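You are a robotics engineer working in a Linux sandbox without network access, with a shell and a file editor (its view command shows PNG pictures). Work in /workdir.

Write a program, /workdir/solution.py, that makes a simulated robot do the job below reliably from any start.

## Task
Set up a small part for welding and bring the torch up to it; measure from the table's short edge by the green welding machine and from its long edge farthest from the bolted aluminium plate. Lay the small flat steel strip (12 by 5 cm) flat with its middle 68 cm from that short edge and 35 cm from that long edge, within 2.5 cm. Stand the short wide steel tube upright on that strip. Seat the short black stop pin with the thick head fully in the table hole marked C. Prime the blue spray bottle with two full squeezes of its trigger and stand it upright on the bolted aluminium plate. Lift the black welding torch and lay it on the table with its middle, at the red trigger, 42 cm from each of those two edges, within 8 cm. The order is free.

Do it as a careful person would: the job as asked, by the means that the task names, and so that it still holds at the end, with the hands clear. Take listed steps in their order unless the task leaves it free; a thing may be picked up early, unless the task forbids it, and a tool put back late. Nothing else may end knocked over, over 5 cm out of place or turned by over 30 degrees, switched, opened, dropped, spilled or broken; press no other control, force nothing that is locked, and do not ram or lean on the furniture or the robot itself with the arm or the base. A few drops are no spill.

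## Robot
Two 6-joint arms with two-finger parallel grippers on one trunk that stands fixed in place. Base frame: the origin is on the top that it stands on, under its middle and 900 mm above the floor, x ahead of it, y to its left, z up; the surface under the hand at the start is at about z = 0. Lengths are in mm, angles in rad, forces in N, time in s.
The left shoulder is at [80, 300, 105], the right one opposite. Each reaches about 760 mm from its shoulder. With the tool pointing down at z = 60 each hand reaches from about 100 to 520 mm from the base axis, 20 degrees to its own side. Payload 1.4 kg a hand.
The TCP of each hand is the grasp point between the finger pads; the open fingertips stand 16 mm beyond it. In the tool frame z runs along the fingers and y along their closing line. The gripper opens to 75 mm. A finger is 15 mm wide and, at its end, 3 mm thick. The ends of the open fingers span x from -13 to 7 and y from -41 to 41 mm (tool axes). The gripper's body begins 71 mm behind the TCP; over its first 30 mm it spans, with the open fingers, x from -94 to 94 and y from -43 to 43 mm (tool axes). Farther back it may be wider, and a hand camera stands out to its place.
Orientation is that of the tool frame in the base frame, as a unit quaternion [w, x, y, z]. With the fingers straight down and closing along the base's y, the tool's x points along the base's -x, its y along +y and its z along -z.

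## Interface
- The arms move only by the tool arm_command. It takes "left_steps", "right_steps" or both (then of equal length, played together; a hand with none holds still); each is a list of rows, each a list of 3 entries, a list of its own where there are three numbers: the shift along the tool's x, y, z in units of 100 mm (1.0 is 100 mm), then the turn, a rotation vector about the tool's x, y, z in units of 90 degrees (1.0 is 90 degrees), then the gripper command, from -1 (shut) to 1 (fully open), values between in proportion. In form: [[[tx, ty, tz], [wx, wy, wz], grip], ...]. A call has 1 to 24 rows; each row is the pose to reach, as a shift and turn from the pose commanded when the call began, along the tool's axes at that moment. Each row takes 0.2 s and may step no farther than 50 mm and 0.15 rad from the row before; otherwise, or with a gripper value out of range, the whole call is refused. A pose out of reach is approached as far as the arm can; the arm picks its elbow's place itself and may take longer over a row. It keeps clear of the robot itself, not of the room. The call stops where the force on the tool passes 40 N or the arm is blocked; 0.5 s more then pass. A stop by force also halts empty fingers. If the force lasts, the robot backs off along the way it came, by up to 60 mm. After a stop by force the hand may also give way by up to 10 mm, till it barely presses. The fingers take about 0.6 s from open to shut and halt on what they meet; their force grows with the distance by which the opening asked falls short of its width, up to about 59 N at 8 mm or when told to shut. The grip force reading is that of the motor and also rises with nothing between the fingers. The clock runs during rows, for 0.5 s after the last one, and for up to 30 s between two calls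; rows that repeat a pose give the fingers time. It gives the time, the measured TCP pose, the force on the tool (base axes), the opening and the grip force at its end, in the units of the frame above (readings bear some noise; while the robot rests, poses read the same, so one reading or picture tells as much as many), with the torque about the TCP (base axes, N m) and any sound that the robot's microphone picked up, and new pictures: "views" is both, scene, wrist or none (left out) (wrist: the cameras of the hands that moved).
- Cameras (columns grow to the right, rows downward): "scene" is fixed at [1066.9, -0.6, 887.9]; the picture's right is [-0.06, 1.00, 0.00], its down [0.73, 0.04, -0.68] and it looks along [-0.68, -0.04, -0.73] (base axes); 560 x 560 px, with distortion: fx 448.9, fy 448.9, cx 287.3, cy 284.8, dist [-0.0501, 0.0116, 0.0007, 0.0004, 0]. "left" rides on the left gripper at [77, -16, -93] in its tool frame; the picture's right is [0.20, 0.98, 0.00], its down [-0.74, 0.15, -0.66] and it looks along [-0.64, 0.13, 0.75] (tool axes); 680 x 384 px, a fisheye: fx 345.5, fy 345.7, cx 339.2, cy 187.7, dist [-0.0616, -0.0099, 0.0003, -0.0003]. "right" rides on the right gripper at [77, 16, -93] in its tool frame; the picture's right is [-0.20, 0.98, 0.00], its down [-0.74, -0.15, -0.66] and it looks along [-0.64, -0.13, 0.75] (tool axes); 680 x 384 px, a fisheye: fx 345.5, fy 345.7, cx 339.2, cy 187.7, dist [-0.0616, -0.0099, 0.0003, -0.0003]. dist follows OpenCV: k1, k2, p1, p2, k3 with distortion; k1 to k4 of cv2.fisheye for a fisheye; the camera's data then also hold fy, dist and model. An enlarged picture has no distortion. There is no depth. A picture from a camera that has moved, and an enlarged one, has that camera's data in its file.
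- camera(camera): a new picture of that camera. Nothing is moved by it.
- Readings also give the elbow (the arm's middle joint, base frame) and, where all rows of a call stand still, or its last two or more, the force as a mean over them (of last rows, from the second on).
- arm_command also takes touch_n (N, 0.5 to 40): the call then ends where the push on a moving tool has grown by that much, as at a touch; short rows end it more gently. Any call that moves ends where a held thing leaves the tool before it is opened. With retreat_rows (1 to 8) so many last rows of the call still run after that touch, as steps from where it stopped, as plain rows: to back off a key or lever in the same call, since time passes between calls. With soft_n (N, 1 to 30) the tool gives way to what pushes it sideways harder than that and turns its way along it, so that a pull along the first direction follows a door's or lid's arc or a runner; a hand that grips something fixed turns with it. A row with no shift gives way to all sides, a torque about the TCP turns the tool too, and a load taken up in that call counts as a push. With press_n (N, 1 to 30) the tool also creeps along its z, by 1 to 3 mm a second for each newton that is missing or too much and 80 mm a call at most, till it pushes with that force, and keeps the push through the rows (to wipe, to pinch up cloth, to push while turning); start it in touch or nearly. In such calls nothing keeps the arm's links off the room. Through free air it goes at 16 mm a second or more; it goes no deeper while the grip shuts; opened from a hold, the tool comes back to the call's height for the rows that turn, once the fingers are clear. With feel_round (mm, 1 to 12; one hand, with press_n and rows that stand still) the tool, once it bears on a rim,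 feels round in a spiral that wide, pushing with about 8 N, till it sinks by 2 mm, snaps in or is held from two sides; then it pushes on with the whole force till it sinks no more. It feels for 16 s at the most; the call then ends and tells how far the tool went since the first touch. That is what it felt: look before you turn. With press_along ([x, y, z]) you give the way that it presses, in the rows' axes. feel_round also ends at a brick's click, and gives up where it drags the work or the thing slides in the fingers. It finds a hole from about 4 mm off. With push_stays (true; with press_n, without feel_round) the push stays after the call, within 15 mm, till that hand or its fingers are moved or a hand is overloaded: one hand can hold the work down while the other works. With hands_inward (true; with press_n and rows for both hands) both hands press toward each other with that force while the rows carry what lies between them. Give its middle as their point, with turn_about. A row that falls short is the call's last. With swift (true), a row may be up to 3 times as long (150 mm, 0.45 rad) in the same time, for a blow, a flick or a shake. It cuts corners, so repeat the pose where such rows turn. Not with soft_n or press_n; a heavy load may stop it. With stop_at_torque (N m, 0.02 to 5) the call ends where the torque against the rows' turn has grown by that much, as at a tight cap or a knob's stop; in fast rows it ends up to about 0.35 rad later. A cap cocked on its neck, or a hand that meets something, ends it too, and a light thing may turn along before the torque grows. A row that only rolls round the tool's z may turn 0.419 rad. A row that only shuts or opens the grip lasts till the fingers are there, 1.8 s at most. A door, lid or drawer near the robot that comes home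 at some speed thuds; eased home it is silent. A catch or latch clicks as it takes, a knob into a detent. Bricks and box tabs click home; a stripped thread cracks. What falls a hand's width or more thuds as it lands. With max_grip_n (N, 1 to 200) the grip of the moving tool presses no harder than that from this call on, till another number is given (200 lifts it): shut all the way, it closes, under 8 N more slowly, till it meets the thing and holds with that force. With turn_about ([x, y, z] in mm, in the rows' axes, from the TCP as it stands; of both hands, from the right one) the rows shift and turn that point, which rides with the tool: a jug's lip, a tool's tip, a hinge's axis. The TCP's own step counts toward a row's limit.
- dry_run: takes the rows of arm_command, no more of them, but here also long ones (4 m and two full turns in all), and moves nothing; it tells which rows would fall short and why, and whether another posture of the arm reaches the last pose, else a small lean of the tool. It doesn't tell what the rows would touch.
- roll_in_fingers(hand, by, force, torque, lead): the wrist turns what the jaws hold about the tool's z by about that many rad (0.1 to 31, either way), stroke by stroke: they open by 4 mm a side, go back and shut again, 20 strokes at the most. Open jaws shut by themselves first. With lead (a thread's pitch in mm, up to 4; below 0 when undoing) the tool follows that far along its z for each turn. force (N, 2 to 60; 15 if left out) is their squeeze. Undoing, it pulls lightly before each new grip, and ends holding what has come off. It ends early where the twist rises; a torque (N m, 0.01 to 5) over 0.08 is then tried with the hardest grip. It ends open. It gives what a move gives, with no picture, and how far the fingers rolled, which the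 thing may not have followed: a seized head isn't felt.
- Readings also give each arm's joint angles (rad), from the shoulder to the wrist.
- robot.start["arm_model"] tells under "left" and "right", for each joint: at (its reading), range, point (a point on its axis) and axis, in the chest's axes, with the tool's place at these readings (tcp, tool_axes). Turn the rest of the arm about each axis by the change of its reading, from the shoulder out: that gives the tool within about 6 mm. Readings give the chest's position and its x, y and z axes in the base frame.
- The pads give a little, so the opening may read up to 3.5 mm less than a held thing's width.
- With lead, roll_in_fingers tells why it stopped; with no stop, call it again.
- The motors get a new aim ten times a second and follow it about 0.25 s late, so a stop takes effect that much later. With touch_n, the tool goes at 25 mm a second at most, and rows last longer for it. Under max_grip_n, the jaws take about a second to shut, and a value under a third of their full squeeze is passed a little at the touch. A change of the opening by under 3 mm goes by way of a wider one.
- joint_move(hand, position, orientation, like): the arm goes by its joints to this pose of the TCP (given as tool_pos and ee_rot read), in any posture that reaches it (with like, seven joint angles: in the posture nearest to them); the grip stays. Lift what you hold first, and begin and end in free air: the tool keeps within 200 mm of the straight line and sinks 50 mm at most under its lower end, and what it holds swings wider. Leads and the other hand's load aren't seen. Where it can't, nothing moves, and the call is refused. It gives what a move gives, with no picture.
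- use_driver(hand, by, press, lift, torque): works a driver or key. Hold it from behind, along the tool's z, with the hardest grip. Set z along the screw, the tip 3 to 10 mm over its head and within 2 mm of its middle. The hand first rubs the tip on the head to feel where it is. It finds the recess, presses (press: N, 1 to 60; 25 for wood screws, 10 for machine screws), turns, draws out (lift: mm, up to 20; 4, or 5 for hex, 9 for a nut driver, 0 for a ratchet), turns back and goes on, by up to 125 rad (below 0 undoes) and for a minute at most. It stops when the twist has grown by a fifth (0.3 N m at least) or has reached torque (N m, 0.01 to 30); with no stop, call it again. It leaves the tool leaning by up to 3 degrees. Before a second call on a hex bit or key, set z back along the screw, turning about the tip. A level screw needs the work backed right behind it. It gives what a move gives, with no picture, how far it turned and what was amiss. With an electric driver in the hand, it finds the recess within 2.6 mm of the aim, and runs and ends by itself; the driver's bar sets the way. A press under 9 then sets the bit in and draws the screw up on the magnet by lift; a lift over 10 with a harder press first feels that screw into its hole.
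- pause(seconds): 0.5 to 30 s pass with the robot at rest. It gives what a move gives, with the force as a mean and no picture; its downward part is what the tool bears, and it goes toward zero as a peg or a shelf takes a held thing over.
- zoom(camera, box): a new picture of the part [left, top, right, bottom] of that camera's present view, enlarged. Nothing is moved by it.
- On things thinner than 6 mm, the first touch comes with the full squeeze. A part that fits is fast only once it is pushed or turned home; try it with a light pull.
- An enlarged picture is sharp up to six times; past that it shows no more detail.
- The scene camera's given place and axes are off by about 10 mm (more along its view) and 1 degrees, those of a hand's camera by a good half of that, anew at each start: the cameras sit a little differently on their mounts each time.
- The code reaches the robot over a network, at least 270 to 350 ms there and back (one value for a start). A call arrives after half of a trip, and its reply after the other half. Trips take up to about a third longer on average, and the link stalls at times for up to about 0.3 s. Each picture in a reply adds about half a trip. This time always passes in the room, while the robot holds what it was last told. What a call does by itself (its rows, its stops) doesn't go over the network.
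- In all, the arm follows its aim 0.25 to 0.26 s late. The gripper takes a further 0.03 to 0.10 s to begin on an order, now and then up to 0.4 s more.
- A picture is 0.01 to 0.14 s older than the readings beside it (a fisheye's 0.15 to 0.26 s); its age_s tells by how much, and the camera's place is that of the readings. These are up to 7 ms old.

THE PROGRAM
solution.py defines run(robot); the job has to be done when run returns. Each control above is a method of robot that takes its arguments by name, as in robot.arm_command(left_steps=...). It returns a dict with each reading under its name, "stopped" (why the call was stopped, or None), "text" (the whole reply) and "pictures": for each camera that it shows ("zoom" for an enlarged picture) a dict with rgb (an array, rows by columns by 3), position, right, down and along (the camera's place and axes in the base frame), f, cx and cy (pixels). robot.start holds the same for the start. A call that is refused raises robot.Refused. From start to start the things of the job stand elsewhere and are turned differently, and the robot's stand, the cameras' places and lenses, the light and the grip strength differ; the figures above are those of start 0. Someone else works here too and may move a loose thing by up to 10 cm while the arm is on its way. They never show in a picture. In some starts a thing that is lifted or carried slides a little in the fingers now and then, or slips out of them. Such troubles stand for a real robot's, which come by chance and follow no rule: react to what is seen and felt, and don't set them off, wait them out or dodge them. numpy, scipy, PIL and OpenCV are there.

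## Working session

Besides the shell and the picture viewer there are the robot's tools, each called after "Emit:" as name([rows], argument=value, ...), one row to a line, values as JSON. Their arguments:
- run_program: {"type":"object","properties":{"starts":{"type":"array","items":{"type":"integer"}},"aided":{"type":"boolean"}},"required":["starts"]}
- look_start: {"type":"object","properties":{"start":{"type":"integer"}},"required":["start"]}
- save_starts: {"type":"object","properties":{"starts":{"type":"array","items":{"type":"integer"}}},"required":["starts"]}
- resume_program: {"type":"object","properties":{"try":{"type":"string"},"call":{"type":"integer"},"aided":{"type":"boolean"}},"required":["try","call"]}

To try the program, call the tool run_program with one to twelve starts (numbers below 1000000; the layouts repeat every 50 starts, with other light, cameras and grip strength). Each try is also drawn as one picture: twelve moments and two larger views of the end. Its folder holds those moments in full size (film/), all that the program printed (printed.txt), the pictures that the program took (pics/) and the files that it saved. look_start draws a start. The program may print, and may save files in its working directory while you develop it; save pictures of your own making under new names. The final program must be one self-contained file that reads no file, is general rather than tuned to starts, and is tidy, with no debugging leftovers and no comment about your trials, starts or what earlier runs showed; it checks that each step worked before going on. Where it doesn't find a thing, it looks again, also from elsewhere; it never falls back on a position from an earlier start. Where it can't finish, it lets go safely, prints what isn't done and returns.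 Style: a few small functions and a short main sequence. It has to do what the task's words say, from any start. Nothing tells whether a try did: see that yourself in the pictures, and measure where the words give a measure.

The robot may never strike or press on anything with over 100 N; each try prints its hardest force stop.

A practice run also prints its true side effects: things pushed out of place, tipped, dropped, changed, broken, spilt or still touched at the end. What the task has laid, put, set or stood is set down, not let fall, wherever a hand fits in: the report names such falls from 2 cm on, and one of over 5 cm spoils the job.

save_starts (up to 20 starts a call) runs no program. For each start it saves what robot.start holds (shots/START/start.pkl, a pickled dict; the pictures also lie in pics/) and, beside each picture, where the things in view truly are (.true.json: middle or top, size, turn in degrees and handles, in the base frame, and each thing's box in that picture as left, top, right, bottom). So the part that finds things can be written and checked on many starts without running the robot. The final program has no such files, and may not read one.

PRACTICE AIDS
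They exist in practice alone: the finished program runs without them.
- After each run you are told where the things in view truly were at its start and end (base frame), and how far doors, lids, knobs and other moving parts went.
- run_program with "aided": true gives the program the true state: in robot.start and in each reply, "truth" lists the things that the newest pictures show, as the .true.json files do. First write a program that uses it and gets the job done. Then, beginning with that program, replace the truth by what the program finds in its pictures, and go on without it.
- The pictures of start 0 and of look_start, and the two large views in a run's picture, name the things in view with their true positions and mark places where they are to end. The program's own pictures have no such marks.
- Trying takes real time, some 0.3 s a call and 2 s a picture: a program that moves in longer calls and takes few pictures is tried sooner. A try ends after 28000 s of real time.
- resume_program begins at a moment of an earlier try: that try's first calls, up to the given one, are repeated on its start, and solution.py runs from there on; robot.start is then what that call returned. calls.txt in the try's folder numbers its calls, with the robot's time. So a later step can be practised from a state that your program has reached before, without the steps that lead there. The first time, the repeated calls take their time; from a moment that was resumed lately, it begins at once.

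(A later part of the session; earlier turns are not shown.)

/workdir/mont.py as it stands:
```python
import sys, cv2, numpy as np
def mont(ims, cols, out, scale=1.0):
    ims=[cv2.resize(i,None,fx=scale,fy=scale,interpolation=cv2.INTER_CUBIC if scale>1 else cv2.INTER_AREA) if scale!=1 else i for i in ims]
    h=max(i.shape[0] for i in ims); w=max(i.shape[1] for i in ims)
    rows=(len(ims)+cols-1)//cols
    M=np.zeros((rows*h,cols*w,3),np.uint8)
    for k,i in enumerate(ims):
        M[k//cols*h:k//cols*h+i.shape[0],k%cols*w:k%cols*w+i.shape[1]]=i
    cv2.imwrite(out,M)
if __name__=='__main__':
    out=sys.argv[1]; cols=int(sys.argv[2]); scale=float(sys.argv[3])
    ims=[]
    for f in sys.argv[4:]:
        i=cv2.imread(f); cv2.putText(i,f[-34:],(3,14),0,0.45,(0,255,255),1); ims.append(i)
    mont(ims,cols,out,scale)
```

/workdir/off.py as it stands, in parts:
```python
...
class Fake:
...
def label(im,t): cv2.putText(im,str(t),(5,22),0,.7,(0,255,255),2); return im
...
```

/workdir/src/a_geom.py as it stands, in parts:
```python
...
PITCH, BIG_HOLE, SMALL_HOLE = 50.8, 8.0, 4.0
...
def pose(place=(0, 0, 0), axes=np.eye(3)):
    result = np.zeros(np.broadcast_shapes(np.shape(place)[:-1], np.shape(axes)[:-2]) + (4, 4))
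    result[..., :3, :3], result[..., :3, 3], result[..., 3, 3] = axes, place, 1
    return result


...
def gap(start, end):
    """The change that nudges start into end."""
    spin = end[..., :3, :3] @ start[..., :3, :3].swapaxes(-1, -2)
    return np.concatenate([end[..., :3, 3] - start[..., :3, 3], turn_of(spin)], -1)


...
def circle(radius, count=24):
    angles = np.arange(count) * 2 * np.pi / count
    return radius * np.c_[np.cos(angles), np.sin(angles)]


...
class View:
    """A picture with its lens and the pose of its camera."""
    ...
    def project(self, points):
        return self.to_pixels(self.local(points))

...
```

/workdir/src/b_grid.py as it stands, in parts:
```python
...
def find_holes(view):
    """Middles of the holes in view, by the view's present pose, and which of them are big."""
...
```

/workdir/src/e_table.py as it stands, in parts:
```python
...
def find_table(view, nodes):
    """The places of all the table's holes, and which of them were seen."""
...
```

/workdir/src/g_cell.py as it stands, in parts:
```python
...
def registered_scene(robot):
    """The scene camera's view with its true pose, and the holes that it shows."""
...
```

```bash
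cd /workdir && ls && cat src/b_grid.py && cat src/g_cell.py
```

```text
__pycache__
build.sh
dv.py
ed.py
lg.sh
mont.py
off.py
old
pics
runs
scenes.pkl
shots
solution.py
src
start0
t_23.py
t_a.py
t_b.py
t_c.py
t_cal.py
t_cover.py
t_crop.py
t_d.py
t_det.py
t_dry.py
t_e.py
t_f.py
t_finger.py
t_fit.py
t_g.py
t_green.py
t_grip.py
t_grips.py
t_held.py
t_loc.py
t_log.py
t_lying.py
t_meas.py
t_model.py
t_mount.py
t_over.py
t_pin.py
t_pin2.py
t_plan.py
t_reach.py
t_reg.py
t_search.py
t_show.py
t_sight.py
t_stand.py
t_survey.py
t_torch.py
t_x.py
viz


# ---------------------------------------------------------------- the grid of holes

def rim_response(flat, radius):
    """How well a dark disc of this radius (in cells) fits at each cell of a top view."""
    along_x, along_y = (np.nan_to_num(g) for g in np.gradient(flat))
    weight = 1 / (np.hypot(along_x, along_y) + 0.06)
    reach = np.arange(-int(radius) - 3, int(radius) + 4)
    x, y = np.meshgrid(reach, reach, indexing="ij")
    distance = np.hypot(x, y) + 1e-6
    ring = np.exp(-0.5 * ((distance - radius) / 0.8) ** 2)
    ring /= ring.sum() * distance
    return (cv2.filter2D(along_x * weight, -1, (ring * x).astype(np.float32))
            + cv2.filter2D(along_y * weight, -1, (ring * y).astype(np.float32)))


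def peaks_of(response, least, apart):
    """Cells (with fractions) of the local maxima."""
    peaks = (response == ndimage.maximum_filter(response, apart)) & (response > least)
    i, j = np.array(np.nonzero(peaks[1:-1, 1:-1])) + 1
    sides = (response[i - 1, j], response[i + 1, j]), (response[i, j - 1], response[i, j + 1])
    shifts = [0.5 * (a - b) / np.minimum(a + b - 2 * response[i, j], -1e-6) for a, b in sides]
    return np.c_[i + shifts[0], j + shifts[1]]


def find_holes(view):
    """Middles of the holes in view, by the view's present pose, and which of them are big."""
    eye, ahead = view.pose[:3, 3], view.pose[:3, 2]
    half = np.clip(2.4 * eye[2], 350, 800)
    low = eye[:2] + ahead[:2] * eye[2] / max(-ahead[2], 0.6) - half
    flat = view.top_view(view.log.mean(2), low, low + 2 * half)
    holes, big = [], []
    for radius in (BIG_HOLE, SMALL_HOLE):
        cells = peaks_of(rim_response(flat, radius), 0.2, 21)
        core, middle, rim, around = (sample(flat, (cells[:, None] + circle(r))[..., ::-1]) for r in (2, 6, 9, radius + 7))
        level = np.median(around, 1)
        depth = level - np.minimum(core.mean(1), middle.mean(1))
        alone = (depth > 0.12) & (level - around.min(1) < 0.55 * depth) & (level - rim.mean(1) < 0.55 * depth)
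        wide = level - middle.mean(1) > 0.55 * depth
        near = np.linalg.norm(cells + low - eye[:2], axis=1) < 3.5 * eye[2]
        holes += list(cells[alone & near & (wide == (radius == BIG_HOLE))] + low)
        big += [radius == BIG_HOLE] * (len(holes) - len(big))
    return at_height(np.reshape(holes, (-1, 2)), 0), np.array(big, bool)


def on_table(eye, rays):
    return eye[:2] - rays[..., :2] * eye[2] / np.minimum(rays[..., 2:], -1e-3)


def grid_locks(view, holes, yaws, count=6):
    """Camera poses, near the present one, that put these holes on a square grid through the origin."""
    eye = view.pose[:3, 3]
    reach = np.linalg.norm(holes - eye, axis=1)
    rays = holes[np.argsort(reach)[:70]] - eye
    tilts = np.radians(np.linspace(-1, 1, 15) * (8 if eye[2] < 600 else 3.5))
    turns = turn(np.array(list(product(tilts, tilts, yaws))))
    rays = rays @ turns.transpose(0, 2, 1)
    rises = np.array([-18, -12, -6, 0, 6, 12, 18])
    waves = [on_table(eye + (0, 0, rise), rays).astype(np.float32) * np.float32(2 * np.pi / PITCH) for rise in rises]
    sums = np.array([np.cos(wave).sum(1) + 1j * np.sin(wave).sum(1) for wave in waves])
    order = np.argsort(-np.abs(sums).sum(2), axis=None)[:count]
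    return [pose(eye + (*(-np.angle(sums[r, t]) * PITCH / (2 * np.pi)), rises[r]), turns[t] @ view.pose[:3, :3])
            for r, t in zip(*np.unravel_index(order, sums.shape[:2]))]


def fit_to_holes(start, rays, slack):
    """Refine a camera pose on rays to holes (camera axes); gives it, the holes' nodes, which fit, and its covariance."""
    rays = rays / np.linalg.norm(rays, axis=1, keepdims=True)
    hits = on_table(start[:3, 3], rays @ start[:3, :3].T)
    nodes = at_height(np.round(hits / PITCH) * PITCH, 0)
    near = np.linalg.norm(hits - nodes[:, :2], axis=1) < slack

    def misses(change):
        frame = nudged(start, change)
        to_nodes = nodes - frame[:3, 3]
        distance = np.linalg.norm(to_nodes, axis=1, keepdims=True)
        return (to_nodes / distance - rays @ frame[:3, :3].T) / (0.0015 + 0.25 / distance)

    fit = least_squares(lambda change: np.r_[misses(change)[near].ravel(), change[:3] / 30, change[3:] / 0.15],
                        np.zeros(6), loss="soft_l1" if slack > 5 else "cauchy", x_scale=[1, 1, 1, 0.004, 0.004, 0.004])
    return nudged(start, fit.x), nodes, length(misses(fit.x)) < 1.5, inv(fit.jac.T @ fit.jac)


def register(view, most_yaw=7.5, most_shift=36):
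    """Correct the view's pose on a grid with a big hole at the origin; gives the holes matched, none if it fails."""
    guess, yaws = view.pose, np.radians(np.arange(-most_yaw, most_yaw + 0.1, 1.5))
    holes, big = find_holes(view)
    if len(holes) < 8:
        return holes[:0]
    rays = view.local(holes)
    fits = [fit_to_holes(fit_to_holes(lock, rays, 12)[0], rays, 5) for lock in grid_locks(view, holes, yaws)]
    view.pose = max(fits, key=lambda fit: fit[2].sum())[0]
    holes, big = find_holes(view)
    rays = view.local(holes)
    found, nodes, fitting, doubt = fit_to_holes(fit_to_holes(view.pose, rays, 5)[0], rays, 3)
    odd = np.mean(np.r_[(np.round(nodes.sum(1) / PITCH) % 2 == big)[fitting], 0.5]) > 0.5
    shifts = [PITCH * np.array([i, j, 0]) for i, j in product(range(-2, 3), repeat=2) if (i + j) % 2 == odd]
    shift = min(shifts, key=lambda s: np.linalg.norm(found[:3, 3] + s - guess[:3, 3]))
    found[:3, 3] += shift
    good = fitting.sum() >= max(9, 0.4 * len(holes)) and length(gap(guess, found)[:3]) < most_shift
    view.pose, view.doubt = (found, doubt) if good else (guess, None)
    return nodes[fitting] + shift if good else holes[:0]


# ---------------------------------------------------------------- the cell and its cameras

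# The two far corners of the table, from its middle, hold other tools; the arms keep out of them.
NO_GO = [block(-5, 460, 220, 0, 260) + (0, 505, 0),
         block(105, 460, 250, 0, 135) - (0, 485, 0), block(160, 460, 140, 0, 260) - (0, 540, 0)]


def registered_scene(robot):
    """The scene camera's view with its true pose, and the holes that it shows."""
    picture = robot.start["pictures"]["scene"]
    for _ in range(4):
        view = View(picture)
        nodes = register(view, most_shift=60)
        if len(nodes):
            return view, nodes
        picture = robot.camera(camera="scene")["pictures"]["scene"]
    raise Failed("the table's holes are not to be seen")


class Cell:
    """The robot's hands, the scene camera and what is known of the table."""

    def __init__(self, robot):
        self.robot, self.things = robot, make_things()
        self.scene, nodes = registered_scene(robot)
        self.holes, self.seen = find_table(self.scene, nodes)
        shift, ahead = gap(self.scene.told, self.scene.pose)[:3], self.scene.pose[:3, 2]
        self.origin = shift - ahead * shift[2] / ahead[2]
        self.hands = [Hand(robot, name, self.origin) for name in ("right", "left")]
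        self.no_go = Thing("the corners where other tools are kept", [(box, ANY) for box in NO_GO])
        self.no_go.pose = pose(self.holes.mean((0, 1)))
        self.hole_c, self.welder_side, self.squeezes = None, None, 0
        self.random = np.random.default_rng(0)
        self.mishaps = Failed, robot.Refused, ValueError, QhullError

    def measurable(self):
        """Whether the landmarks that the job is measured from have been found."""
        return self.welder_side is not None and self.things["plate"].pose is not None

    def other(self, hand):
        return self.hands[hand is self.hands[0]]

    def placed(self, *spared):
        """The things whose places are known and that no hand holds."""
        spared += tuple(hand.load for hand in self.hands)
        return [thing for thing in self.things.values() if thing.pose is not None and thing not in spared]

    def scene_view(self, centre, half):
        """An enlarged picture from the scene camera of what lies within half (mm) of a point."""
        size = half * self.scene.focus[0] / self.scene.local(centre)[2]
        box = np.r_[self.scene.project(centre) - size, self.scene.project(centre) + size]
        box = np.clip(box, 0, np.tile(self.scene.log.shape[1::-1], 2)).round().astype(int)
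        view = View(self.robot.zoom(camera="scene", box=box.tolist())["pictures"]["zoom"])
        view.pose = self.scene.pose
        return view.without(self.hands[0].bodies() + self.hands[1].bodies())

    def hand_view(self, hand):
        view = hand.look()
        return view.without(hand.fingers() + self.other(hand).bodies())
```

```bash
cd /workdir && cat off.py && cat t_x.py && cat src/e_table.py && cat src/a_geom.py
```

```text
"""offline harness: a Cell without a robot"""
import glob,pickle,json,sys,time,io,contextlib
exec(''.join(open(f).read() for f in sorted(glob.glob('/workdir/src/[a-w]_*.py'))+['/workdir/src/x_debug.py']))
class Fake:
    def __init__(s,k):
        s.start=pickle.load(open(f'/workdir/shots/{k}/start.pkl','rb'))
        s.start['truth']=[t for c in ('left','right','scene') for t in json.load(open(f'/workdir/shots/{k}/pics/000_{c}.true.json'))['things']]
def quick_cell(k):
    """no vision: ideal arms, world = base frame shifted"""
    r=Fake(k); D.truth={t['name']:t for t in r.start['truth']}; D.dy=D.truth['welding table']['top'][1]+10; D.G=np.eye(4)
    D.truth.setdefault('control pendant', dict(centre=[231, -375 + D.dy, 33], yaw=-88))
    D.truth.setdefault('welding torch', dict(centre=[404, 88 + D.dy, 17], yaw=118))
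    learn=Hand.learn; Hand.learn=lambda s,v:v
    c=Cell.__new__(Cell); c.robot=r; c.things=make_things(); c.origin=np.zeros(3); c.hands=[Hand(r,n,c.origin) for n in ('right','left')]; Hand.learn=learn
    for n,t in c.things.items(): t.pose=true_pose(n)
    c.no_go=Thing('x',[(b,ANY) for b in NO_GO]); c.no_go.pose=pose((357,D.dy-10,0)); c.holes=grid_points(np.array([-74.6,600+D.dy-25.4-23*PITCH]),TABLE_HOLES); c.random=np.random.default_rng(0)
    return c
def put(h,T): h.joints=h.joints_at(T)
def quiet(f,*a):
    with contextlib.redirect_stdout(io.StringIO()): return f(*a)
from dv import load
from mont import mont
def load_log(run):
    log=pickle.load(open(f'/workdir/runs/{run}/log.pkl','rb'))
    pics=sorted([p for p in glob.glob(f'/workdir/runs/{run}/pics/*.png') if '/000_' not in p],key=lambda p:int(p.split('/')[-1].split('_')[0]))
    if len(pics)!=len(log): print('pics',len(pics),'log',len(log))
    for e,p in zip(log,pics): e['file']=p
    return log
def view_of(e,masked=True):
    p=load(e['file']); v=View(p); v.rgb=p['rgb']; v.pose=e['pose']
    if 'hidden' in e: v.centre=v.centre+.5
    if masked and 'hidden' in e: v.cover[np.unpackbits(e['hidden'])[:v.cover.size].reshape(v.cover.shape)>0]=0
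    elif masked: v.cover=cv2.imdecode(e['cover'],-1).astype(np.float32)
    D.truth=e['truth']; D.G=e['G']; D.fresh=e['fresh']; return v
def canvas(v,k=1):
    im=np.uint8(255*(v.rgb/255)**.7)[:,:,::-1].copy(); m=v.cover<9000; im[m]=im[m]*.6+(60,0,60)
    return cv2.resize(im,None,fx=k,fy=k,interpolation=cv2.INTER_CUBIC)
def draw(im,v,th,F,k=1,col=(0,255,0)):
    p,w,c=outline(v,th,F)[:3]; px,nr=edge_normals(v,carry(F,p),w@F[:3,:3].T)
    for a,n in zip(px,nr):
        if np.isfinite(a+n).all(): a=(a+.5)*k-.5; cv2.line(im,tuple((a*16).astype(int).tolist()),tuple(((a+n*2)*16).astype(int).tolist()),col,1,cv2.LINE_AA,4)
    return im
def label(im,t): cv2.putText(im,str(t),(5,22),0,.7,(0,255,255),2); return im
def replay_hand(c,log,name,upto,say=False):
    """rebuild a hand's calibration from the logged pictures (world frame)"""
    h=[k for k in c.hands if k.name==name][0]
    for x in log:
        if x['hand']==name and x['call']<=upto:
            v=view_of(x,False); h.mount=inv(x['hands'][name]['tool'])@x['pose']
            h.joints=joints_for(pose(-FOOT*(1,h.side,1))@v.told@inv(h.told_mount))
            n=len(register(v,3,20))
            if n: h.sightings.append((h.joints,v.pose,6*v.doubt)); h.calibrate()
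            if say: print(x['call'],n,h.errors[:3],np.degrees(h.errors[3:15]))
    return h
from off import *
ims=[]
for s in (628,706):
    p=load(f'runs/028_start{s}/pics/000_scene.png'); v=View(p); print(v.told[:3,3],v.told[:3,2]*100,v.focus,v.dist)
    holes,big=find_holes(v); print('holes',len(holes),big.sum())
    im=p['rgb'][:,:,::-1].copy()
    for a,b in zip(v.project(holes),big): cv2.circle(im,tuple(a.round().astype(int).tolist()),4,(0,255,0) if b else (0,0,255),1)
    rays=v.local(holes); yaws=np.radians(np.arange(-7.5,7.6,1.5))
    for lock in grid_locks(v,holes,yaws):
        f=fit_to_holes(fit_to_holes(lock,rays,12)[0],rays,5); print(gd(v.told,lock),gd(v.told,f[0]),f[2].sum())
    ims.append(im)
cv2.imwrite('viz/a.png',np.hstack(ims))


# ---------------------------------------------------------------- the table, its plate and its marked hole

TABLE_HOLES = (18, 24)


def grid_points(low, counts):
    return at_height(np.moveaxis(np.indices(counts), 0, -1) * PITCH + low[:2], 0)


def find_table(view, nodes):
    """The places of all the table's holes, and which of them were seen."""
    grid = grid_points(np.full(2, -40 * PITCH), (81, 81))
    seen = length(grid[..., None, :] - nodes).min(-1) < 1
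    score = np.where(seen, 1, -0.1 * view.shows(view.project(grid), grid))
    sums = sliding_window_view(score, TABLE_HOLES).sum((2, 3))
    i, j = np.unravel_index(sums.argmax(), sums.shape)
    window = np.s_[i:i + TABLE_HOLES[0], j:j + TABLE_HOLES[1]]
    return grid[window], seen[window]


def find_plate(plate, views, holes, seen):
    """The plate is bolted square over a patch of holes; gives the pose at which its outline shows best."""
    hidden = sliding_window_view(seen, (5, 5)).sum((2, 3)) <= 2
    frames = [pose(middle) for middle in holes[2:-2, 2:-2][hidden]]
    return max(frames, key=lambda frame: support(plate, frame, views), default=None)


def likeness(patch, pattern, where):
    """Correlation of a patch with a pattern, after any even change of light across it is taken out."""
    where = where & np.isfinite(patch)
    if where.sum() < 150:
        return 0.0
    light = np.c_[np.argwhere(where), np.ones(where.sum())]
    both = np.c_[patch[where], pattern[where]]
    one, other = unit((both - light @ np.linalg.lstsq(light, both, rcond=None)[0]).T)
    return one @ other


def marked_c(view, hole):
    """How well the view shows a painted ring round this hole with a letter C beside it."""
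    x, y = np.mgrid[-36:37, -36:37]
    patch = view.top_view(view.log.mean(2), hole[:2] - 36, hole[:2] + 36.5)
    radius, letter_radius = np.hypot(x, y), np.hypot((x + 23.5) / 1.1, y)
    ring = likeness(patch, np.exp(-0.5 * (radius - 12.4) ** 2), abs(radius - 13) < 3)
    if abs(ring) < 0.45:
        return 0.0
    closed = np.clip(2.4 - abs(letter_radius - 6.3), 0, 1)
    letter, field = closed * np.clip(abs(x + 23.5) + np.where(y < 0, -2, 1), 0, 1), (abs(x + 24) < 10) & (abs(y) < 11)
    scores = [[likeness(np.sign(ring) * np.rot90(patch, k), shape, field) for shape in (letter, closed)] for k in range(4)]
    return max(as_c * (as_c > as_o) for as_c, as_o in scores)
"""Set up a small part for welding on a fixture table and bring the torch up to it.

The grid of holes in the table is the common ruler: every picture is registered on it, which
gives the true place of the camera, and so of the fingers and of the things in view.
Lengths are in mm, angles in rad; a pose is a 4 x 4 matrix in the base frame.
"""
from collections import Counter, namedtuple
from contextlib import suppress
from copy import copy
from itertools import product
from operator import itemgetter

import cv2
import numpy as np
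from numpy.lib.stride_tricks import sliding_window_view
from numpy.linalg import inv
from scipy import ndimage
from scipy.optimize import least_squares
from scipy.spatial import ConvexHull, QhullError
from scipy.spatial.transform import Rotation

PITCH, BIG_HOLE, SMALL_HOLE = 50.8, 8.0, 4.0
first = itemgetter(0)


# ---------------------------------------------------------------- geometry

def turn(vector):
    vector = np.asarray(vector, float)
    return Rotation.from_rotvec(vector.reshape(-1, 3)).as_matrix().reshape(vector.shape + (3,))


def turn_of(matrix):
    return Rotation.from_matrix(matrix.reshape(-1, 3, 3)).as_rotvec().reshape(matrix.shape[:-1])


def pose(place=(0, 0, 0), axes=np.eye(3)):
    result = np.zeros(np.broadcast_shapes(np.shape(place)[:-1], np.shape(axes)[:-2]) + (4, 4))
    result[..., :3, :3], result[..., :3, 3], result[..., 3, 3] = axes, place, 1
    return result


def upright(x, y, z=0.0, yaw=0.0):
    return pose((x, y, z), turn((0, 0, yaw)))


def bearing(vector):
    return np.arctan2(vector[1], vector[0])


def yaw_of(frame):
    return bearing(frame[:, 0])


def carry(frame, points):
    """Points of a frame, or of many frames, in the frame outside it."""
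    points = np.asarray(points, float)
    origin = frame[..., :3, 3]
    return points @ frame[..., :3, :3].swapaxes(-1, -2) + (origin[..., None, :] if points.ndim > 1 else origin)


def nudged(frame, change):
    """The frame shifted by change[:3] and turned on the spot by change[3:], in outer axes."""
    change = np.asarray(change, float)
    return pose(frame[..., :3, 3] + change[..., :3], turn(change[..., 3:]) @ frame[..., :3, :3])


def raised(frame, height):
    return pose((0, 0, height)) @ frame


def backed(tool, distance):
    return tool @ pose((0, 0, -distance))


def gap(start, end):
    """The change that nudges start into end."""
    spin = end[..., :3, :3] @ start[..., :3, :3].swapaxes(-1, -2)
    return np.concatenate([end[..., :3, 3] - start[..., :3, 3], turn_of(spin)], -1)


def between(start, end, shares):
    """Poses at these shares of the straight way from start to end."""
    return nudged(start, np.asarray(shares, float)[:, None] * gap(start, end))


def length(vectors):
    return np.linalg.norm(vectors, axis=-1)


def unit(vectors):
    return vectors / (length(vectors)[..., None] + 1e-12)


def at_height(points, z):
    points = np.asarray(points, float)
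    return np.concatenate([points[..., :2], np.full(points.shape[:-1] + (1,), float(z))], -1)


def circle(radius, count=24):
    angles = np.arange(count) * 2 * np.pi / count
    return radius * np.c_[np.cos(angles), np.sin(angles)]


def sample(image, pixels):
    """Bilinear samples of an image; NaN outside it."""
    flat = np.nan_to_num(pixels, nan=-9).astype(np.float32).reshape(-1, 2)
    rows = np.pad(flat, ((0, 1024 - len(flat) % 1024), (0, 0))).reshape(-1, 1024, 2)
    values = cv2.remap(image, rows, None, cv2.INTER_LINEAR, borderValue=(np.nan,) * 4)
    return values.reshape(-1, *image.shape[2:])[:len(flat)].reshape(pixels.shape[:-1] + image.shape[2:])


# ---------------------------------------------------------------- pictures

class View:
    """A picture with its lens and the pose of its camera."""

    def __init__(self, picture):
        self.log = np.log(cv2.GaussianBlur(picture["rgb"].astype(np.float32), (0, 0), 0.7) + 12)
        self.table_colour = np.median(self.log.reshape(-1, 3), 0)
        axes = np.c_[picture["right"], picture["down"], picture["along"]]
        self.told = pose(picture["position"], Rotation.from_matrix(axes).as_matrix())
        self.pose, self.doubt = self.told, None
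        self.cover = np.full(self.log.shape[:2], 1e4, np.float32)
        self.focus = np.array([picture["f"], picture.get("fy", picture["f"])])
        self.centre = np.array([picture["cx"], picture["cy"]]) - 0.5
        self.model, self.dist = picture.get("model"), picture.get("dist")

    def to_pixels(self, local):
        """Pixels of points that are given in the camera's axes."""
        x, y, z = np.moveaxis(local, -1, 0)
        k = self.dist
        if self.model == "fisheye":
            side = np.hypot(x, y) + 1e-9
            angle = np.arctan2(side, z)
            scale = angle * np.polyval([k[3], k[2], k[1], k[0], 1], angle ** 2) / side
            scale = np.where(angle < 1.1, scale, np.nan)
            return np.stack([x * scale, y * scale], -1) * self.focus + self.centre
        z = np.where(z > 0.5 * np.hypot(x, y), z, np.nan)
        a, b = x / z, y / z
        if self.model:
            r = a * a + b * b
            scale = np.polyval([k[4], k[1], k[0], 1], r)
            a, b = (a * scale + 2 * k[2] * a * b + k[3] * (r + 2 * a * a),
                    b * scale + 2 * k[3] * a * b + k[2] * (r + 2 * b * b))
        return np.stack([a, b], -1) * self.focus + self.centre

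    def local(self, points):
        return (np.asarray(points, float) - self.pose[:3, 3]) @ self.pose[:3, :3]

    def project(self, points):
        return self.to_pixels(self.local(points))

    def scale(self, point):
        """Pixels per mm at a point."""
        return self.focus[0] / length(self.local(point))

    def top_view(self, image, low, high, step=1.0, z=0.0):
        """The image laid on the plane at height z (indexed by x, then y)."""
        xs, ys = np.arange(low[0], high[0], step), np.arange(low[1], high[1], step)
        points = at_height(np.stack(np.meshgrid(xs, ys, indexing="ij"), -1), z)
        pixels = self.project(points)
        return np.where(self.shows(pixels, points), sample(image, pixels), np.float32("nan"))

    def shows(self, pixels, points):
        """Whether nothing known is in front of these points at these pixels."""
        return sample(self.cover, pixels) > length(points - self.pose[:3, 3])

    def without(self, bodies):
        """The view with what lies behind these convex bodies (sets of points) left out."""
        rest = copy(self)
        rest.cover = self.cover.copy()
        for points in bodies:
            pixels = self.project(points)
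            pixels = pixels[np.isfinite(pixels).all(1)]
            if len(pixels) > 2:
                hull = cv2.convexHull(pixels.round().astype(np.int32))
                covered = cv2.fillConvexPoly(np.zeros(self.cover.shape, np.uint8), hull, 1) > 0
                rest.cover[covered] = np.minimum(rest.cover[covered], length(self.local(points)).min())
        return rest
```

```bash
cd /workdir && cat > t_sreg.py <<'EOF'
from off import *
import os
ks=[int(a) for a in sys.argv[1:]] or sorted(int(k) for k in os.listdir('shots'))
bad=[]
for k in ks:
    r=Fake(k); T={t['name']:t for t in r.start['truth']}; dy=T['welding table']['top'][1]+10
    t0=time.time()
    r.camera=lambda camera: r.start
    try: v,nodes=registered_scene(r)
    except Failed:
        print(k,'FAIL',np.round(r.start['pictures']['scene']['position'])); bad.append(k); continue
    holes,seen=find_table(v,nodes)
    shift, ahead = gap(v.told, v.pose)[:3], v.pose[:3, 2]
    origin = shift - ahead * shift[2] / ahead[2]
    low=holes[0,0]-origin; err=low[:2]-(-74.6,574.6+dy-23*PITCH)
    flag='  <<<<' if abs(err).max()>18 else ''
    if flag: bad.append(k)
    print(k,np.round(v.told[:3,3]),'f',round(v.focus[0]),'n',len(nodes),seen.sum(),'shift',shift.round(),'turn',np.degrees(gap(v.told,v.pose)[3:]).round(1),'err',err.round(),f'{time.time()-t0:.1f}s',flag,flush=True)
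print('bad',bad)
EOF
OMP_NUM_THREADS=1 timeout 560 python t_sreg.py > /tmp/sreg0.txt 2>&1; grep -c . /tmp/sreg0.txt; grep "FAIL\|<<<\|bad" /tmp/sreg0.txt; sort -k6 -n /tmp/sreg0.txt | head -0; awk 'NR%8==0' /tmp/sreg0.txt
```

```text
78
14 [1355.  399. 1000.] f 558 n 326 269 shift [16.  9. -7.] turn [ 0.9  0.5 -0.7] err [-1. 23.] 5.4s   <<<<
628 FAIL [1417.   69. 1048.]
706 FAIL [1516.   68.  866.]
1010 FAIL [1345.  -44. 1109.]
1013 FAIL [1523.   58.  865.]
1019 FAIL [1533.   64.  856.]
1054 FAIL [  523. -1583.  1100.]
1060 FAIL [1523.  112.  863.]
7 [1308.  425. 1060.] f 567 n 321 260 shift [-23. -14.   3.] turn [-0.2 -0.8  1.4] err [-1. -0.] 5.4s 
15 [1105.   -1.  833.] f 443 n 292 248 shift [-17. -12.  11.] turn [-0.7 -0.6  0.5] err [ 2. -3.] 5.4s 
23 [ 773.  589. 1310.] f 697 n 232 216 shift [ 29. -13.  -8.] turn [0.2 0.7 0.4] err [-9. -8.] 3.7s 
706 FAIL [1516.   68.  866.]
1007 [ 224. -922.  675.] f 545 n 211 184 shift [-31. -13.  -2.] turn [-0.2  0.4 -0.1] err [5. 0.] 5.7s 
1015 [1051.  426.  746.] f 440 n 276 237 shift [-24. -14.   8.] turn [ 0.7 -0.5  0.4] err [7. 3.] 7.8s 
1023 [ 875. -703.  757.] f 545 n 215 186 shift [ 28. -16.  -8.] turn [0.  0.1 0.4] err [-11.   5.] 5.7s 
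1051 [-458. -772. 1096.] f 666 n 274 224 shift [-16.  26.  -6.] turn [ 0.3  0.5 -0.5] err [-5. 12.] 5.8s 
1059 [1152. -320.  704.] f 573 n 227 184 shift [ 11.  31. -14.] turn [ 0.4 -0.3 -0.2] err [-7.  7.] 7.4s 
```

```bash
cd /workdir && cat > t_x.py <<'EOF'
from off import *
import os
ks=sorted(int(k) for k in os.listdir('shots'))
P=np.array([[k,*Fake(k).start['pictures']['scene']['position'],Fake(k).start['pictures']['scene']['f'],*Fake(k).start['pictures']['scene']['rgb'].shape[:2]] for k in ks])
np.set_printoptions(suppress=True,linewidth=200)
d=np.hypot(P[:,1]-350,P[:,2]); el=np.degrees(np.arctan2(P[:,3],d)); az=np.degrees(np.arctan2(P[:,2],P[:,1]-350)); R=np.hypot(d,P[:,3])
print('el',np.percentile(el,[0,5,25,50,75,95,100]).round()); print('az',np.percentile(az,[0,5,25,50,75,95,100]).round()); print('R',np.percentile(R,[0,5,25,50,75,95,100]).round()); print('px/mm',np.percentile(P[:,4]/R,[0,5,25,50,75,95,100]).round(2))
for i in np.argsort(P[:,4]/R*np.sin(np.radians(el)))[:14]: print(P[i].round(),el[i].round(),az[i].round())
print('behind'); 
for i in np.argsort(-abs(az))[:14]: print(P[i].round(),el[i].round(),az[i].round())
ims=[]
for s in (1010,1013,1054,1060,14,1051):
    p=Fake(s).start['pictures']['scene']; v=View(p)
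    holes,big=find_holes(v); print(s,'holes',len(holes),big.sum())
    im=p['rgb'][:,:,::-1].copy()
    for a,b in zip(v.project(holes),big): cv2.circle(im,tuple(a.round().astype(int).tolist()),4,(0,255,0) if b else (0,0,255),1)
    ims.append(label(cv2.resize(im,(560,560)),s))
cv2.imwrite('viz/a.png',np.vstack([np.hstack(ims[:3]),np.hstack(ims[3:])]))
EOF
OMP_NUM_THREADS=1 python t_x.py
```

```text
el [35. 36. 42. 49. 55. 59. 62.]
az [-154.  -53.    1.   17.   35.  117.  127.]
R [1079. 1105. 1142. 1160. 1491. 1738. 1965.]
px/mm [0.4 0.4 0.4 0.4 0.5 0.5 0.6]
[ 1054.   523. -1583.  1100.   716.   560.   560.] 35.0 -84.0
[1168. 1532.  -68.  833.  560.  560.  560.] 35.0 -3.0
[1060. 1523.  112.  863.  559.  560.  560.] 36.0 5.0
[ 706. 1516.   68.  866.  557.  560.  560.] 37.0 3.0
[1055. -421. 1271. 1193.  716.  560.  560.] 39.0 121.0
[1106. 1162.  291.  695.  432.  560.  560.] 39.0 20.0
[1178. 1238.  -78.  691.  453.  560.  560.] 38.0 -5.0
[1205. -440. 1175. 1291.  716.  560.  560.] 42.0 124.0
[1018. 1157.  234.  699.  431.  560.  560.] 40.0 16.0
[1067. -418. 1165. 1317.  716.  560.  560.] 43.0 123.0
[1073. 1139.  242.  695.  429.  560.  560.] 40.0 17.0
[  14. 1355.  399. 1000.  558.  560.  560.] 43.0 22.0
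[1207. 1513.  238.  855.  645.  560.  560.] 36.0 12.0
[  20. 1010.  554.  733.  460.  560.  560.] 40.0 40.0
behind
[1107. -840. -586. 1416.  714.  560.  560.] 47.0 -154.0
[1001. -799. -720. 1423.  716.  560.  560.] 46.0 -148.0
[1051. -458. -772. 1096.  666.  560.  560.] 44.0 -136.0
[1117.  -39.  522. 1002.  461.  560.  560.] 57.0 127.0
[  16. -423. 1091. 1430.  716.  560.  560.] 47.0 125.0
[1205. -440. 1175. 1291.  716.  560.  560.] 42.0 124.0
[1067. -418. 1165. 1317.  716.  560.  560.] 43.0 123.0
[  22.  -83.  702. 1304.  646.  560.  560.] 58.0 122.0
[1055. -421. 1271. 1193.  716.  560.  560.] 39.0 121.0
[1061.  -77.  732.  797.  476.  560.  560.] 43.0 120.0
[1122. -280. 1123. 1431.  716.  560.  560.] 48.0 119.0
[   9.  -40.  733. 1300.  631.  560.  560.] 57.0 118.0
[1216.  -88.  907. 1189.  654.  560.  560.] 50.0 116.0
[1173.   76.  637.  913.  483.  560.  560.] 53.0 113.0
1010 holes 394 87
1013 holes 413 137
1054 holes 360 114
1060 holes 413 103
14 holes 410 134
1051 holes 335 112
```

View /workdir/viz/a.png

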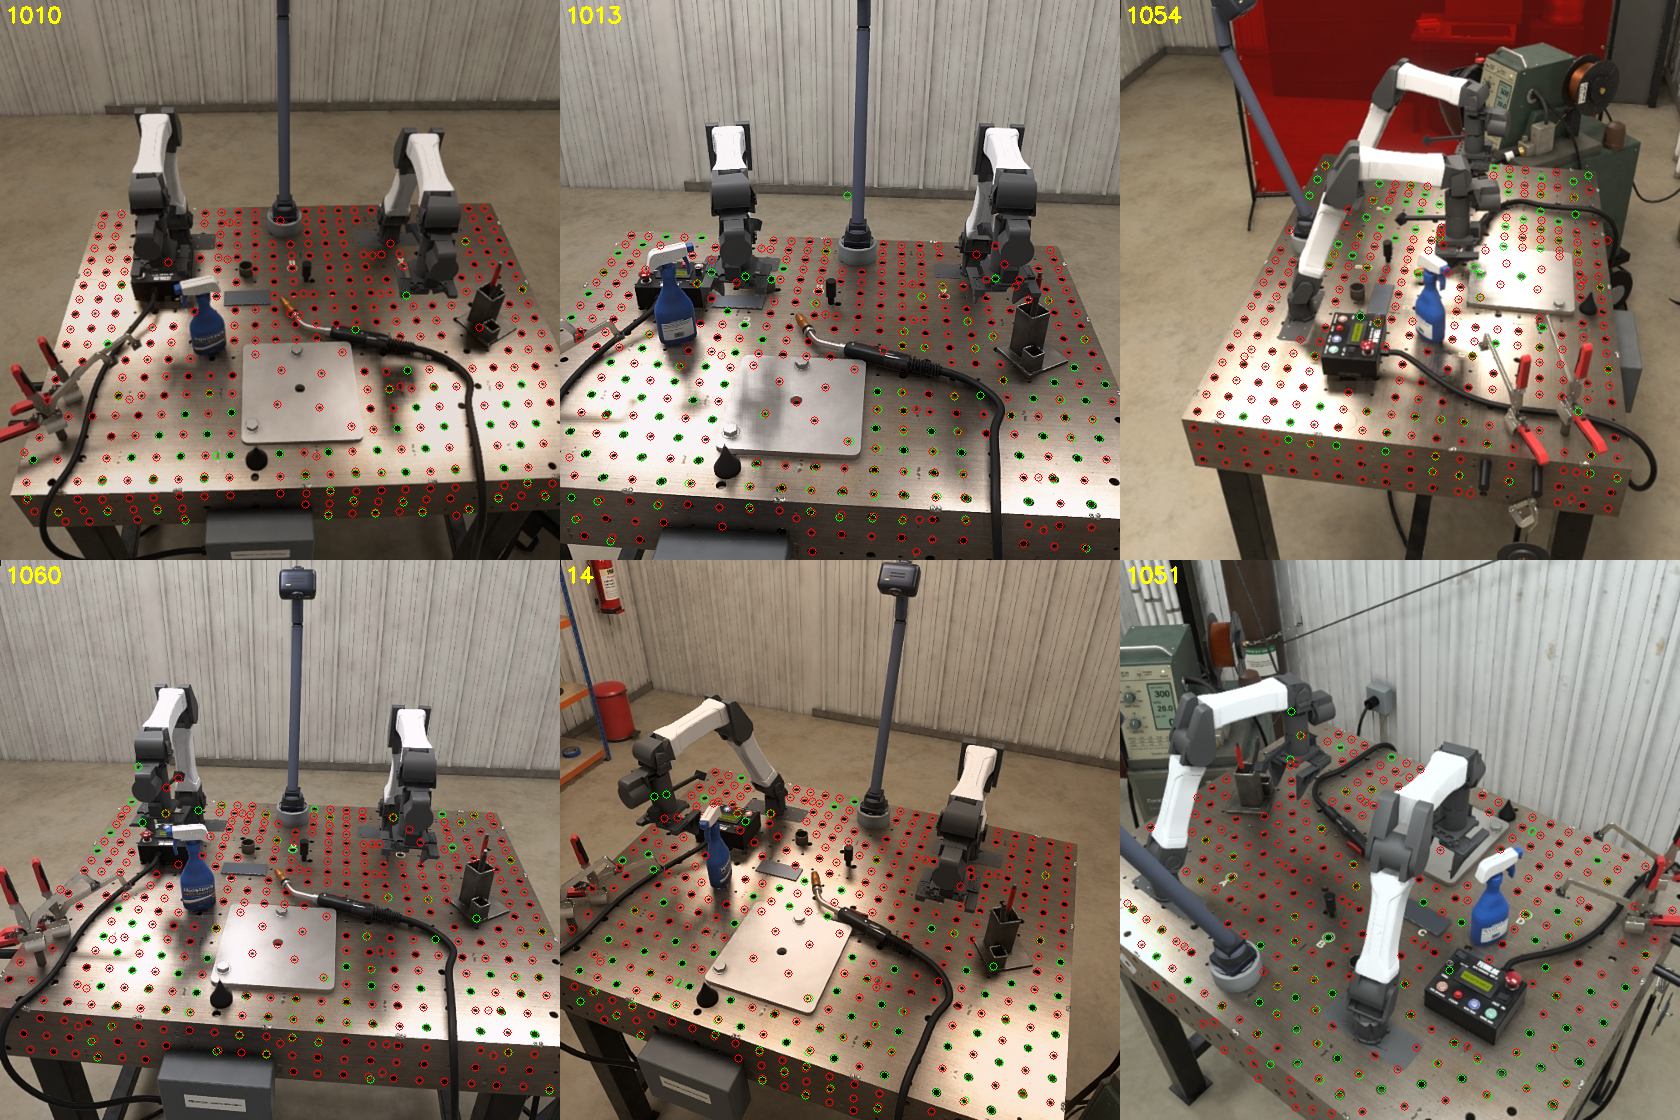

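```bash
cd /workdir && cat src/f_hand.py && grep -n "register(\|find_holes(\|grid_locks(" src/*.py
```

```text
# ---------------------------------------------------------------- one arm

class Failed(Exception):
    """A step did not work out."""


# How far an arm may differ from its readings: its foot, its joints' zeros, their sag, its camera's seat.
ARM_SPREADS = np.r_[[18] * 3, [0.05] * 6, [0.008] * 6, [0.5] * 3, [0.006] * 3]
# Where a hand looks from: its place from the arm's foot (y outward), heading and lean.
# The first is for the room beyond the table's end, and it rests at the last.
LOOKOUTS = [(120, 130, 200, 1.2, 0.5), (135, -50, 145, -1.0, 0.15), (205, -120, 180, -0.5, 0.6), (165, 20, 145, 0.0, 0.1)]


class Hand:
    """An arm with its gripper and camera. It learns its own errors from each picture that it registers."""

    def __init__(self, robot, name, origin):
        self.robot, self.name, self.side = robot, name, 1 if name == "left" else -1
        self.foot = origin + FOOT * (1, self.side, 1)
        self.lookouts = [tools_at([self.foot + (x, y * self.side, z)], [heading * self.side], [lean])[0]
                         for x, y, z, heading, lean in LOOKOUTS]
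        self.errors, self.sightings, self.open_views = np.zeros(len(ARM_SPREADS)), [], []
        self.asked, self.resting = WIDE_OPEN, False
        self.load = self.grip = self.hold = None
        self.note(robot.start)
        view = View(robot.start["pictures"][name])
        self.told_mount = self.mount = inv(self.read) @ view.told
        self.learn(view)

    def note(self, reply):
        self.read = pose(reply[self.name + "_tool_pos"],
                         Rotation.from_quat(np.roll(reply[self.name + "_ee_rot"], -1)).as_matrix())
        self.joints = joints_for(pose(-FOOT * (1, self.side, 1)) @ self.read)
        self.opening = reply[self.name + "_opening"]

    def holds(self):
        return self.load is not None and self.opening > self.grip.width - 8

    def held(self):
        """The pose of the load."""
        return self.tool() @ self.hold

    def true_links(self, joints, errors):
        bent = joints + errors[3:9] + errors[9:15] * gravity_torques(links(joints))
        return pose(self.foot + errors[:3]) @ links(bent)

    def tool(self):
        """The true pose of the tool."""
        return self.true_links(self.joints, self.errors)[5]

    def joints_at(self, tools):
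        """What the joints read when the tool truly is at these poses."""
        bent = joints_for(pose(-self.foot - self.errors[:3]) @ tools)
        return bent - self.errors[3:9] - self.errors[9:15] * gravity_torques(links(bent))

    def eased(self, tools):
        """The poses, leaned a little outward where the wrist can't bend far enough for them."""
        for _ in range(3):
            joints = self.joints_at(tools)
            lean = np.clip(joints[..., 3] + 0.04 - JOINT_HIGH[3], 0, 0.15)
            axis = turn(joints[..., :1] * JOINT_AXES[0]) @ JOINT_AXES[3]
            tools = nudged(tools, np.concatenate([0 * axis, -lean[..., None] * axis], -1))
        return tools

    def learn(self, view):
        """Give the view its true pose, from the holes where they show, and improve the arm's model by it."""
        if self.opening > WIDE_OPEN - 1 and len(self.open_views) < 8:
            self.open_views.append(view)
            self.mount = fit_mount(self.open_views, self.told_mount)
        view.pose = self.tool() @ nudged(self.mount, self.errors[15:])
        if len(register(view, *((3, 20) if len(self.sightings) > 3 else (7.5, 55)))):
            self.sightings.append((self.joints, view.pose, 6 * view.doubt))
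            self.calibrate()
            view.pose = self.tool() @ nudged(self.mount, self.errors[15:])
        return view

    def calibrate(self):
        """Fit the arm's errors to the sightings, above all to the latest and to those from postures like the present one."""
        joints, cameras, doubts = (np.array(column) for column in zip(*self.sightings))
        age = np.arange(len(joints), 0, -1)
        noise = ((1 + 10 * length(joints - self.joints)) * age ** 0.3)[:, None] * np.repeat([0.2, 0.0008], 3)
        weights = inv(np.linalg.cholesky(doubts + np.eye(6) * noise[:, None] ** 2))

        def misses(amounts):
            errors = amounts * ARM_SPREADS
            expected = self.true_links(joints, errors)[:, 5] @ nudged(self.mount, errors[15:])
            return np.r_[(weights @ gap(expected, cameras)[..., None]).ravel(), amounts]

        self.errors = least_squares(misses, self.errors / ARM_SPREADS, loss="soft_l1", f_scale=2).x * ARM_SPREADS

    def look(self):
        return self.learn(View(self.robot.camera(camera=self.name)["pictures"][self.name]))

    def rows(self, tools):
        """The argument of a call that leads through these true poses."""
        steps = inv(links(self.joints)[5]) @ links(self.joints_at(self.eased(tools)))[:, 5]
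        grip = 2 * self.asked / WIDE_OPEN - 1
        return {self.name + "_steps": [[(step[:3, 3] / 100).tolist(), (turn_of(step[:3, :3]) * 2 / np.pi).tolist(), grip]
                                       for step in steps]}

    def reaches(self, tools):
        """Whether the robot, which keeps clear of itself, would go through these poses once it has got to the first."""
        text = self.robot.dry_run(**self.rows(np.r_[tools[:1], tools]))["text"]
        return "fall short" not in text or "fall short: row 1 (" in text

    def play(self, tools, **options):
        """Send one call through these true poses, and tell why it stopped early, if it did."""
        reply = self.robot.arm_command(**self.rows(tools), **options)
        self.note(reply)
        self.resting = False
        return reply["stopped"] or any("out of reach" in key for key in reply)

    def move(self, goal, pace=30.0, **options):
        """Go straight to a pose, by up to pace (mm) a row, easing in and out."""
        while True:
            change = gap(self.tool(), goal)
            rows = int(1.6 * max(length(change[:3]), 300 * length(change[3:])) / pace) + 1
            shares = (1 - np.cos(np.linspace(0, np.pi, rows + 1)[1:25])) / 2
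            stopped = self.play(between(self.tool(), goal, shares), **options)
            if stopped or rows <= 24:
                return stopped

    def settle(self, goal, within=1.0):
        """Correct for the joints' give until the tool stands at the pose."""
        for _ in range(4):
            change = gap(self.tool(), self.eased(goal))
            if max(length(change[:3]), 100 * length(change[3:])) < within:
                return
            if self.move(goal):
                raise Failed(f"the {self.name} hand can't get to where it should")

    def set_grip(self, opening, force=200, shift=None):
        """Move the fingers, with at most this force; the tool may shift meanwhile."""
        self.asked = float(np.clip(opening, 0, WIDE_OPEN))
        self.play(self.tool()[None] if shift is None else np.array([pose(shift) @ self.tool()] * 4), max_grip_n=force)

    def press(self, force, rows):
        """Creep down until the tool pushes with this force."""
        tool = self.tool()
        self.play(np.array([tool] * rows), press_n=force, press_along=(-tool[2, :3]).tolist())

    def balls(self):
        """Balls that fill the whole arm as it stands."""
        frames = self.true_links(self.joints, self.errors)
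        hand, (arm, radii) = hand_balls(self.side, self.opening), arm_balls(frames)
        upper = np.linspace(frames[0, :3, 3], frames[1, :3, 3], 5)
        centres = np.r_[carry(frames[5], hand[:, :3]), arm, upper, at_height(upper[:1], 40)]
        return centres, np.r_[hand[:, 3], radii, [52] * 6]

    def bodies(self):
        """Convex sets of points that cover the arm, for leaving it out of pictures."""
        centres, radii = self.balls()
        ball = unit(np.array([way for way in product((-1, 0, 1), repeat=3) if any(way)], float))
        arm = [centre + 1.25 * radius * ball for centre, radius in zip(centres, radii) if radius > 12]
        return arm + self.fingers() + [self.foot + FOOT_PLATE * list(product((-1, 1), (-1, 1), (0, 1)))]

    def fingers(self):
        return [carry(self.tool(), finger) for finger in fingers(self.opening, 1.5)]
src/b_grid.py:27:def find_holes(view):
src/b_grid.py:51:def grid_locks(view, holes, yaws, count=6):
src/b_grid.py:85:def register(view, most_yaw=7.5, most_shift=36):
src/b_grid.py:88:    holes, big = find_holes(view)
src/b_grid.py:92:    fits = [fit_to_holes(fit_to_holes(lock, rays, 12)[0], rays, 5) for lock in grid_locks(view, holes, yaws)]
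src/b_grid.py:94:    holes, big = find_holes(view)
src/f_hand.py:73:        if len(register(view, *((3, 20) if len(self.sightings) > 3 else (7.5, 55)))):
src/g_cell.py:15:        nodes = register(view, most_shift=60)
```

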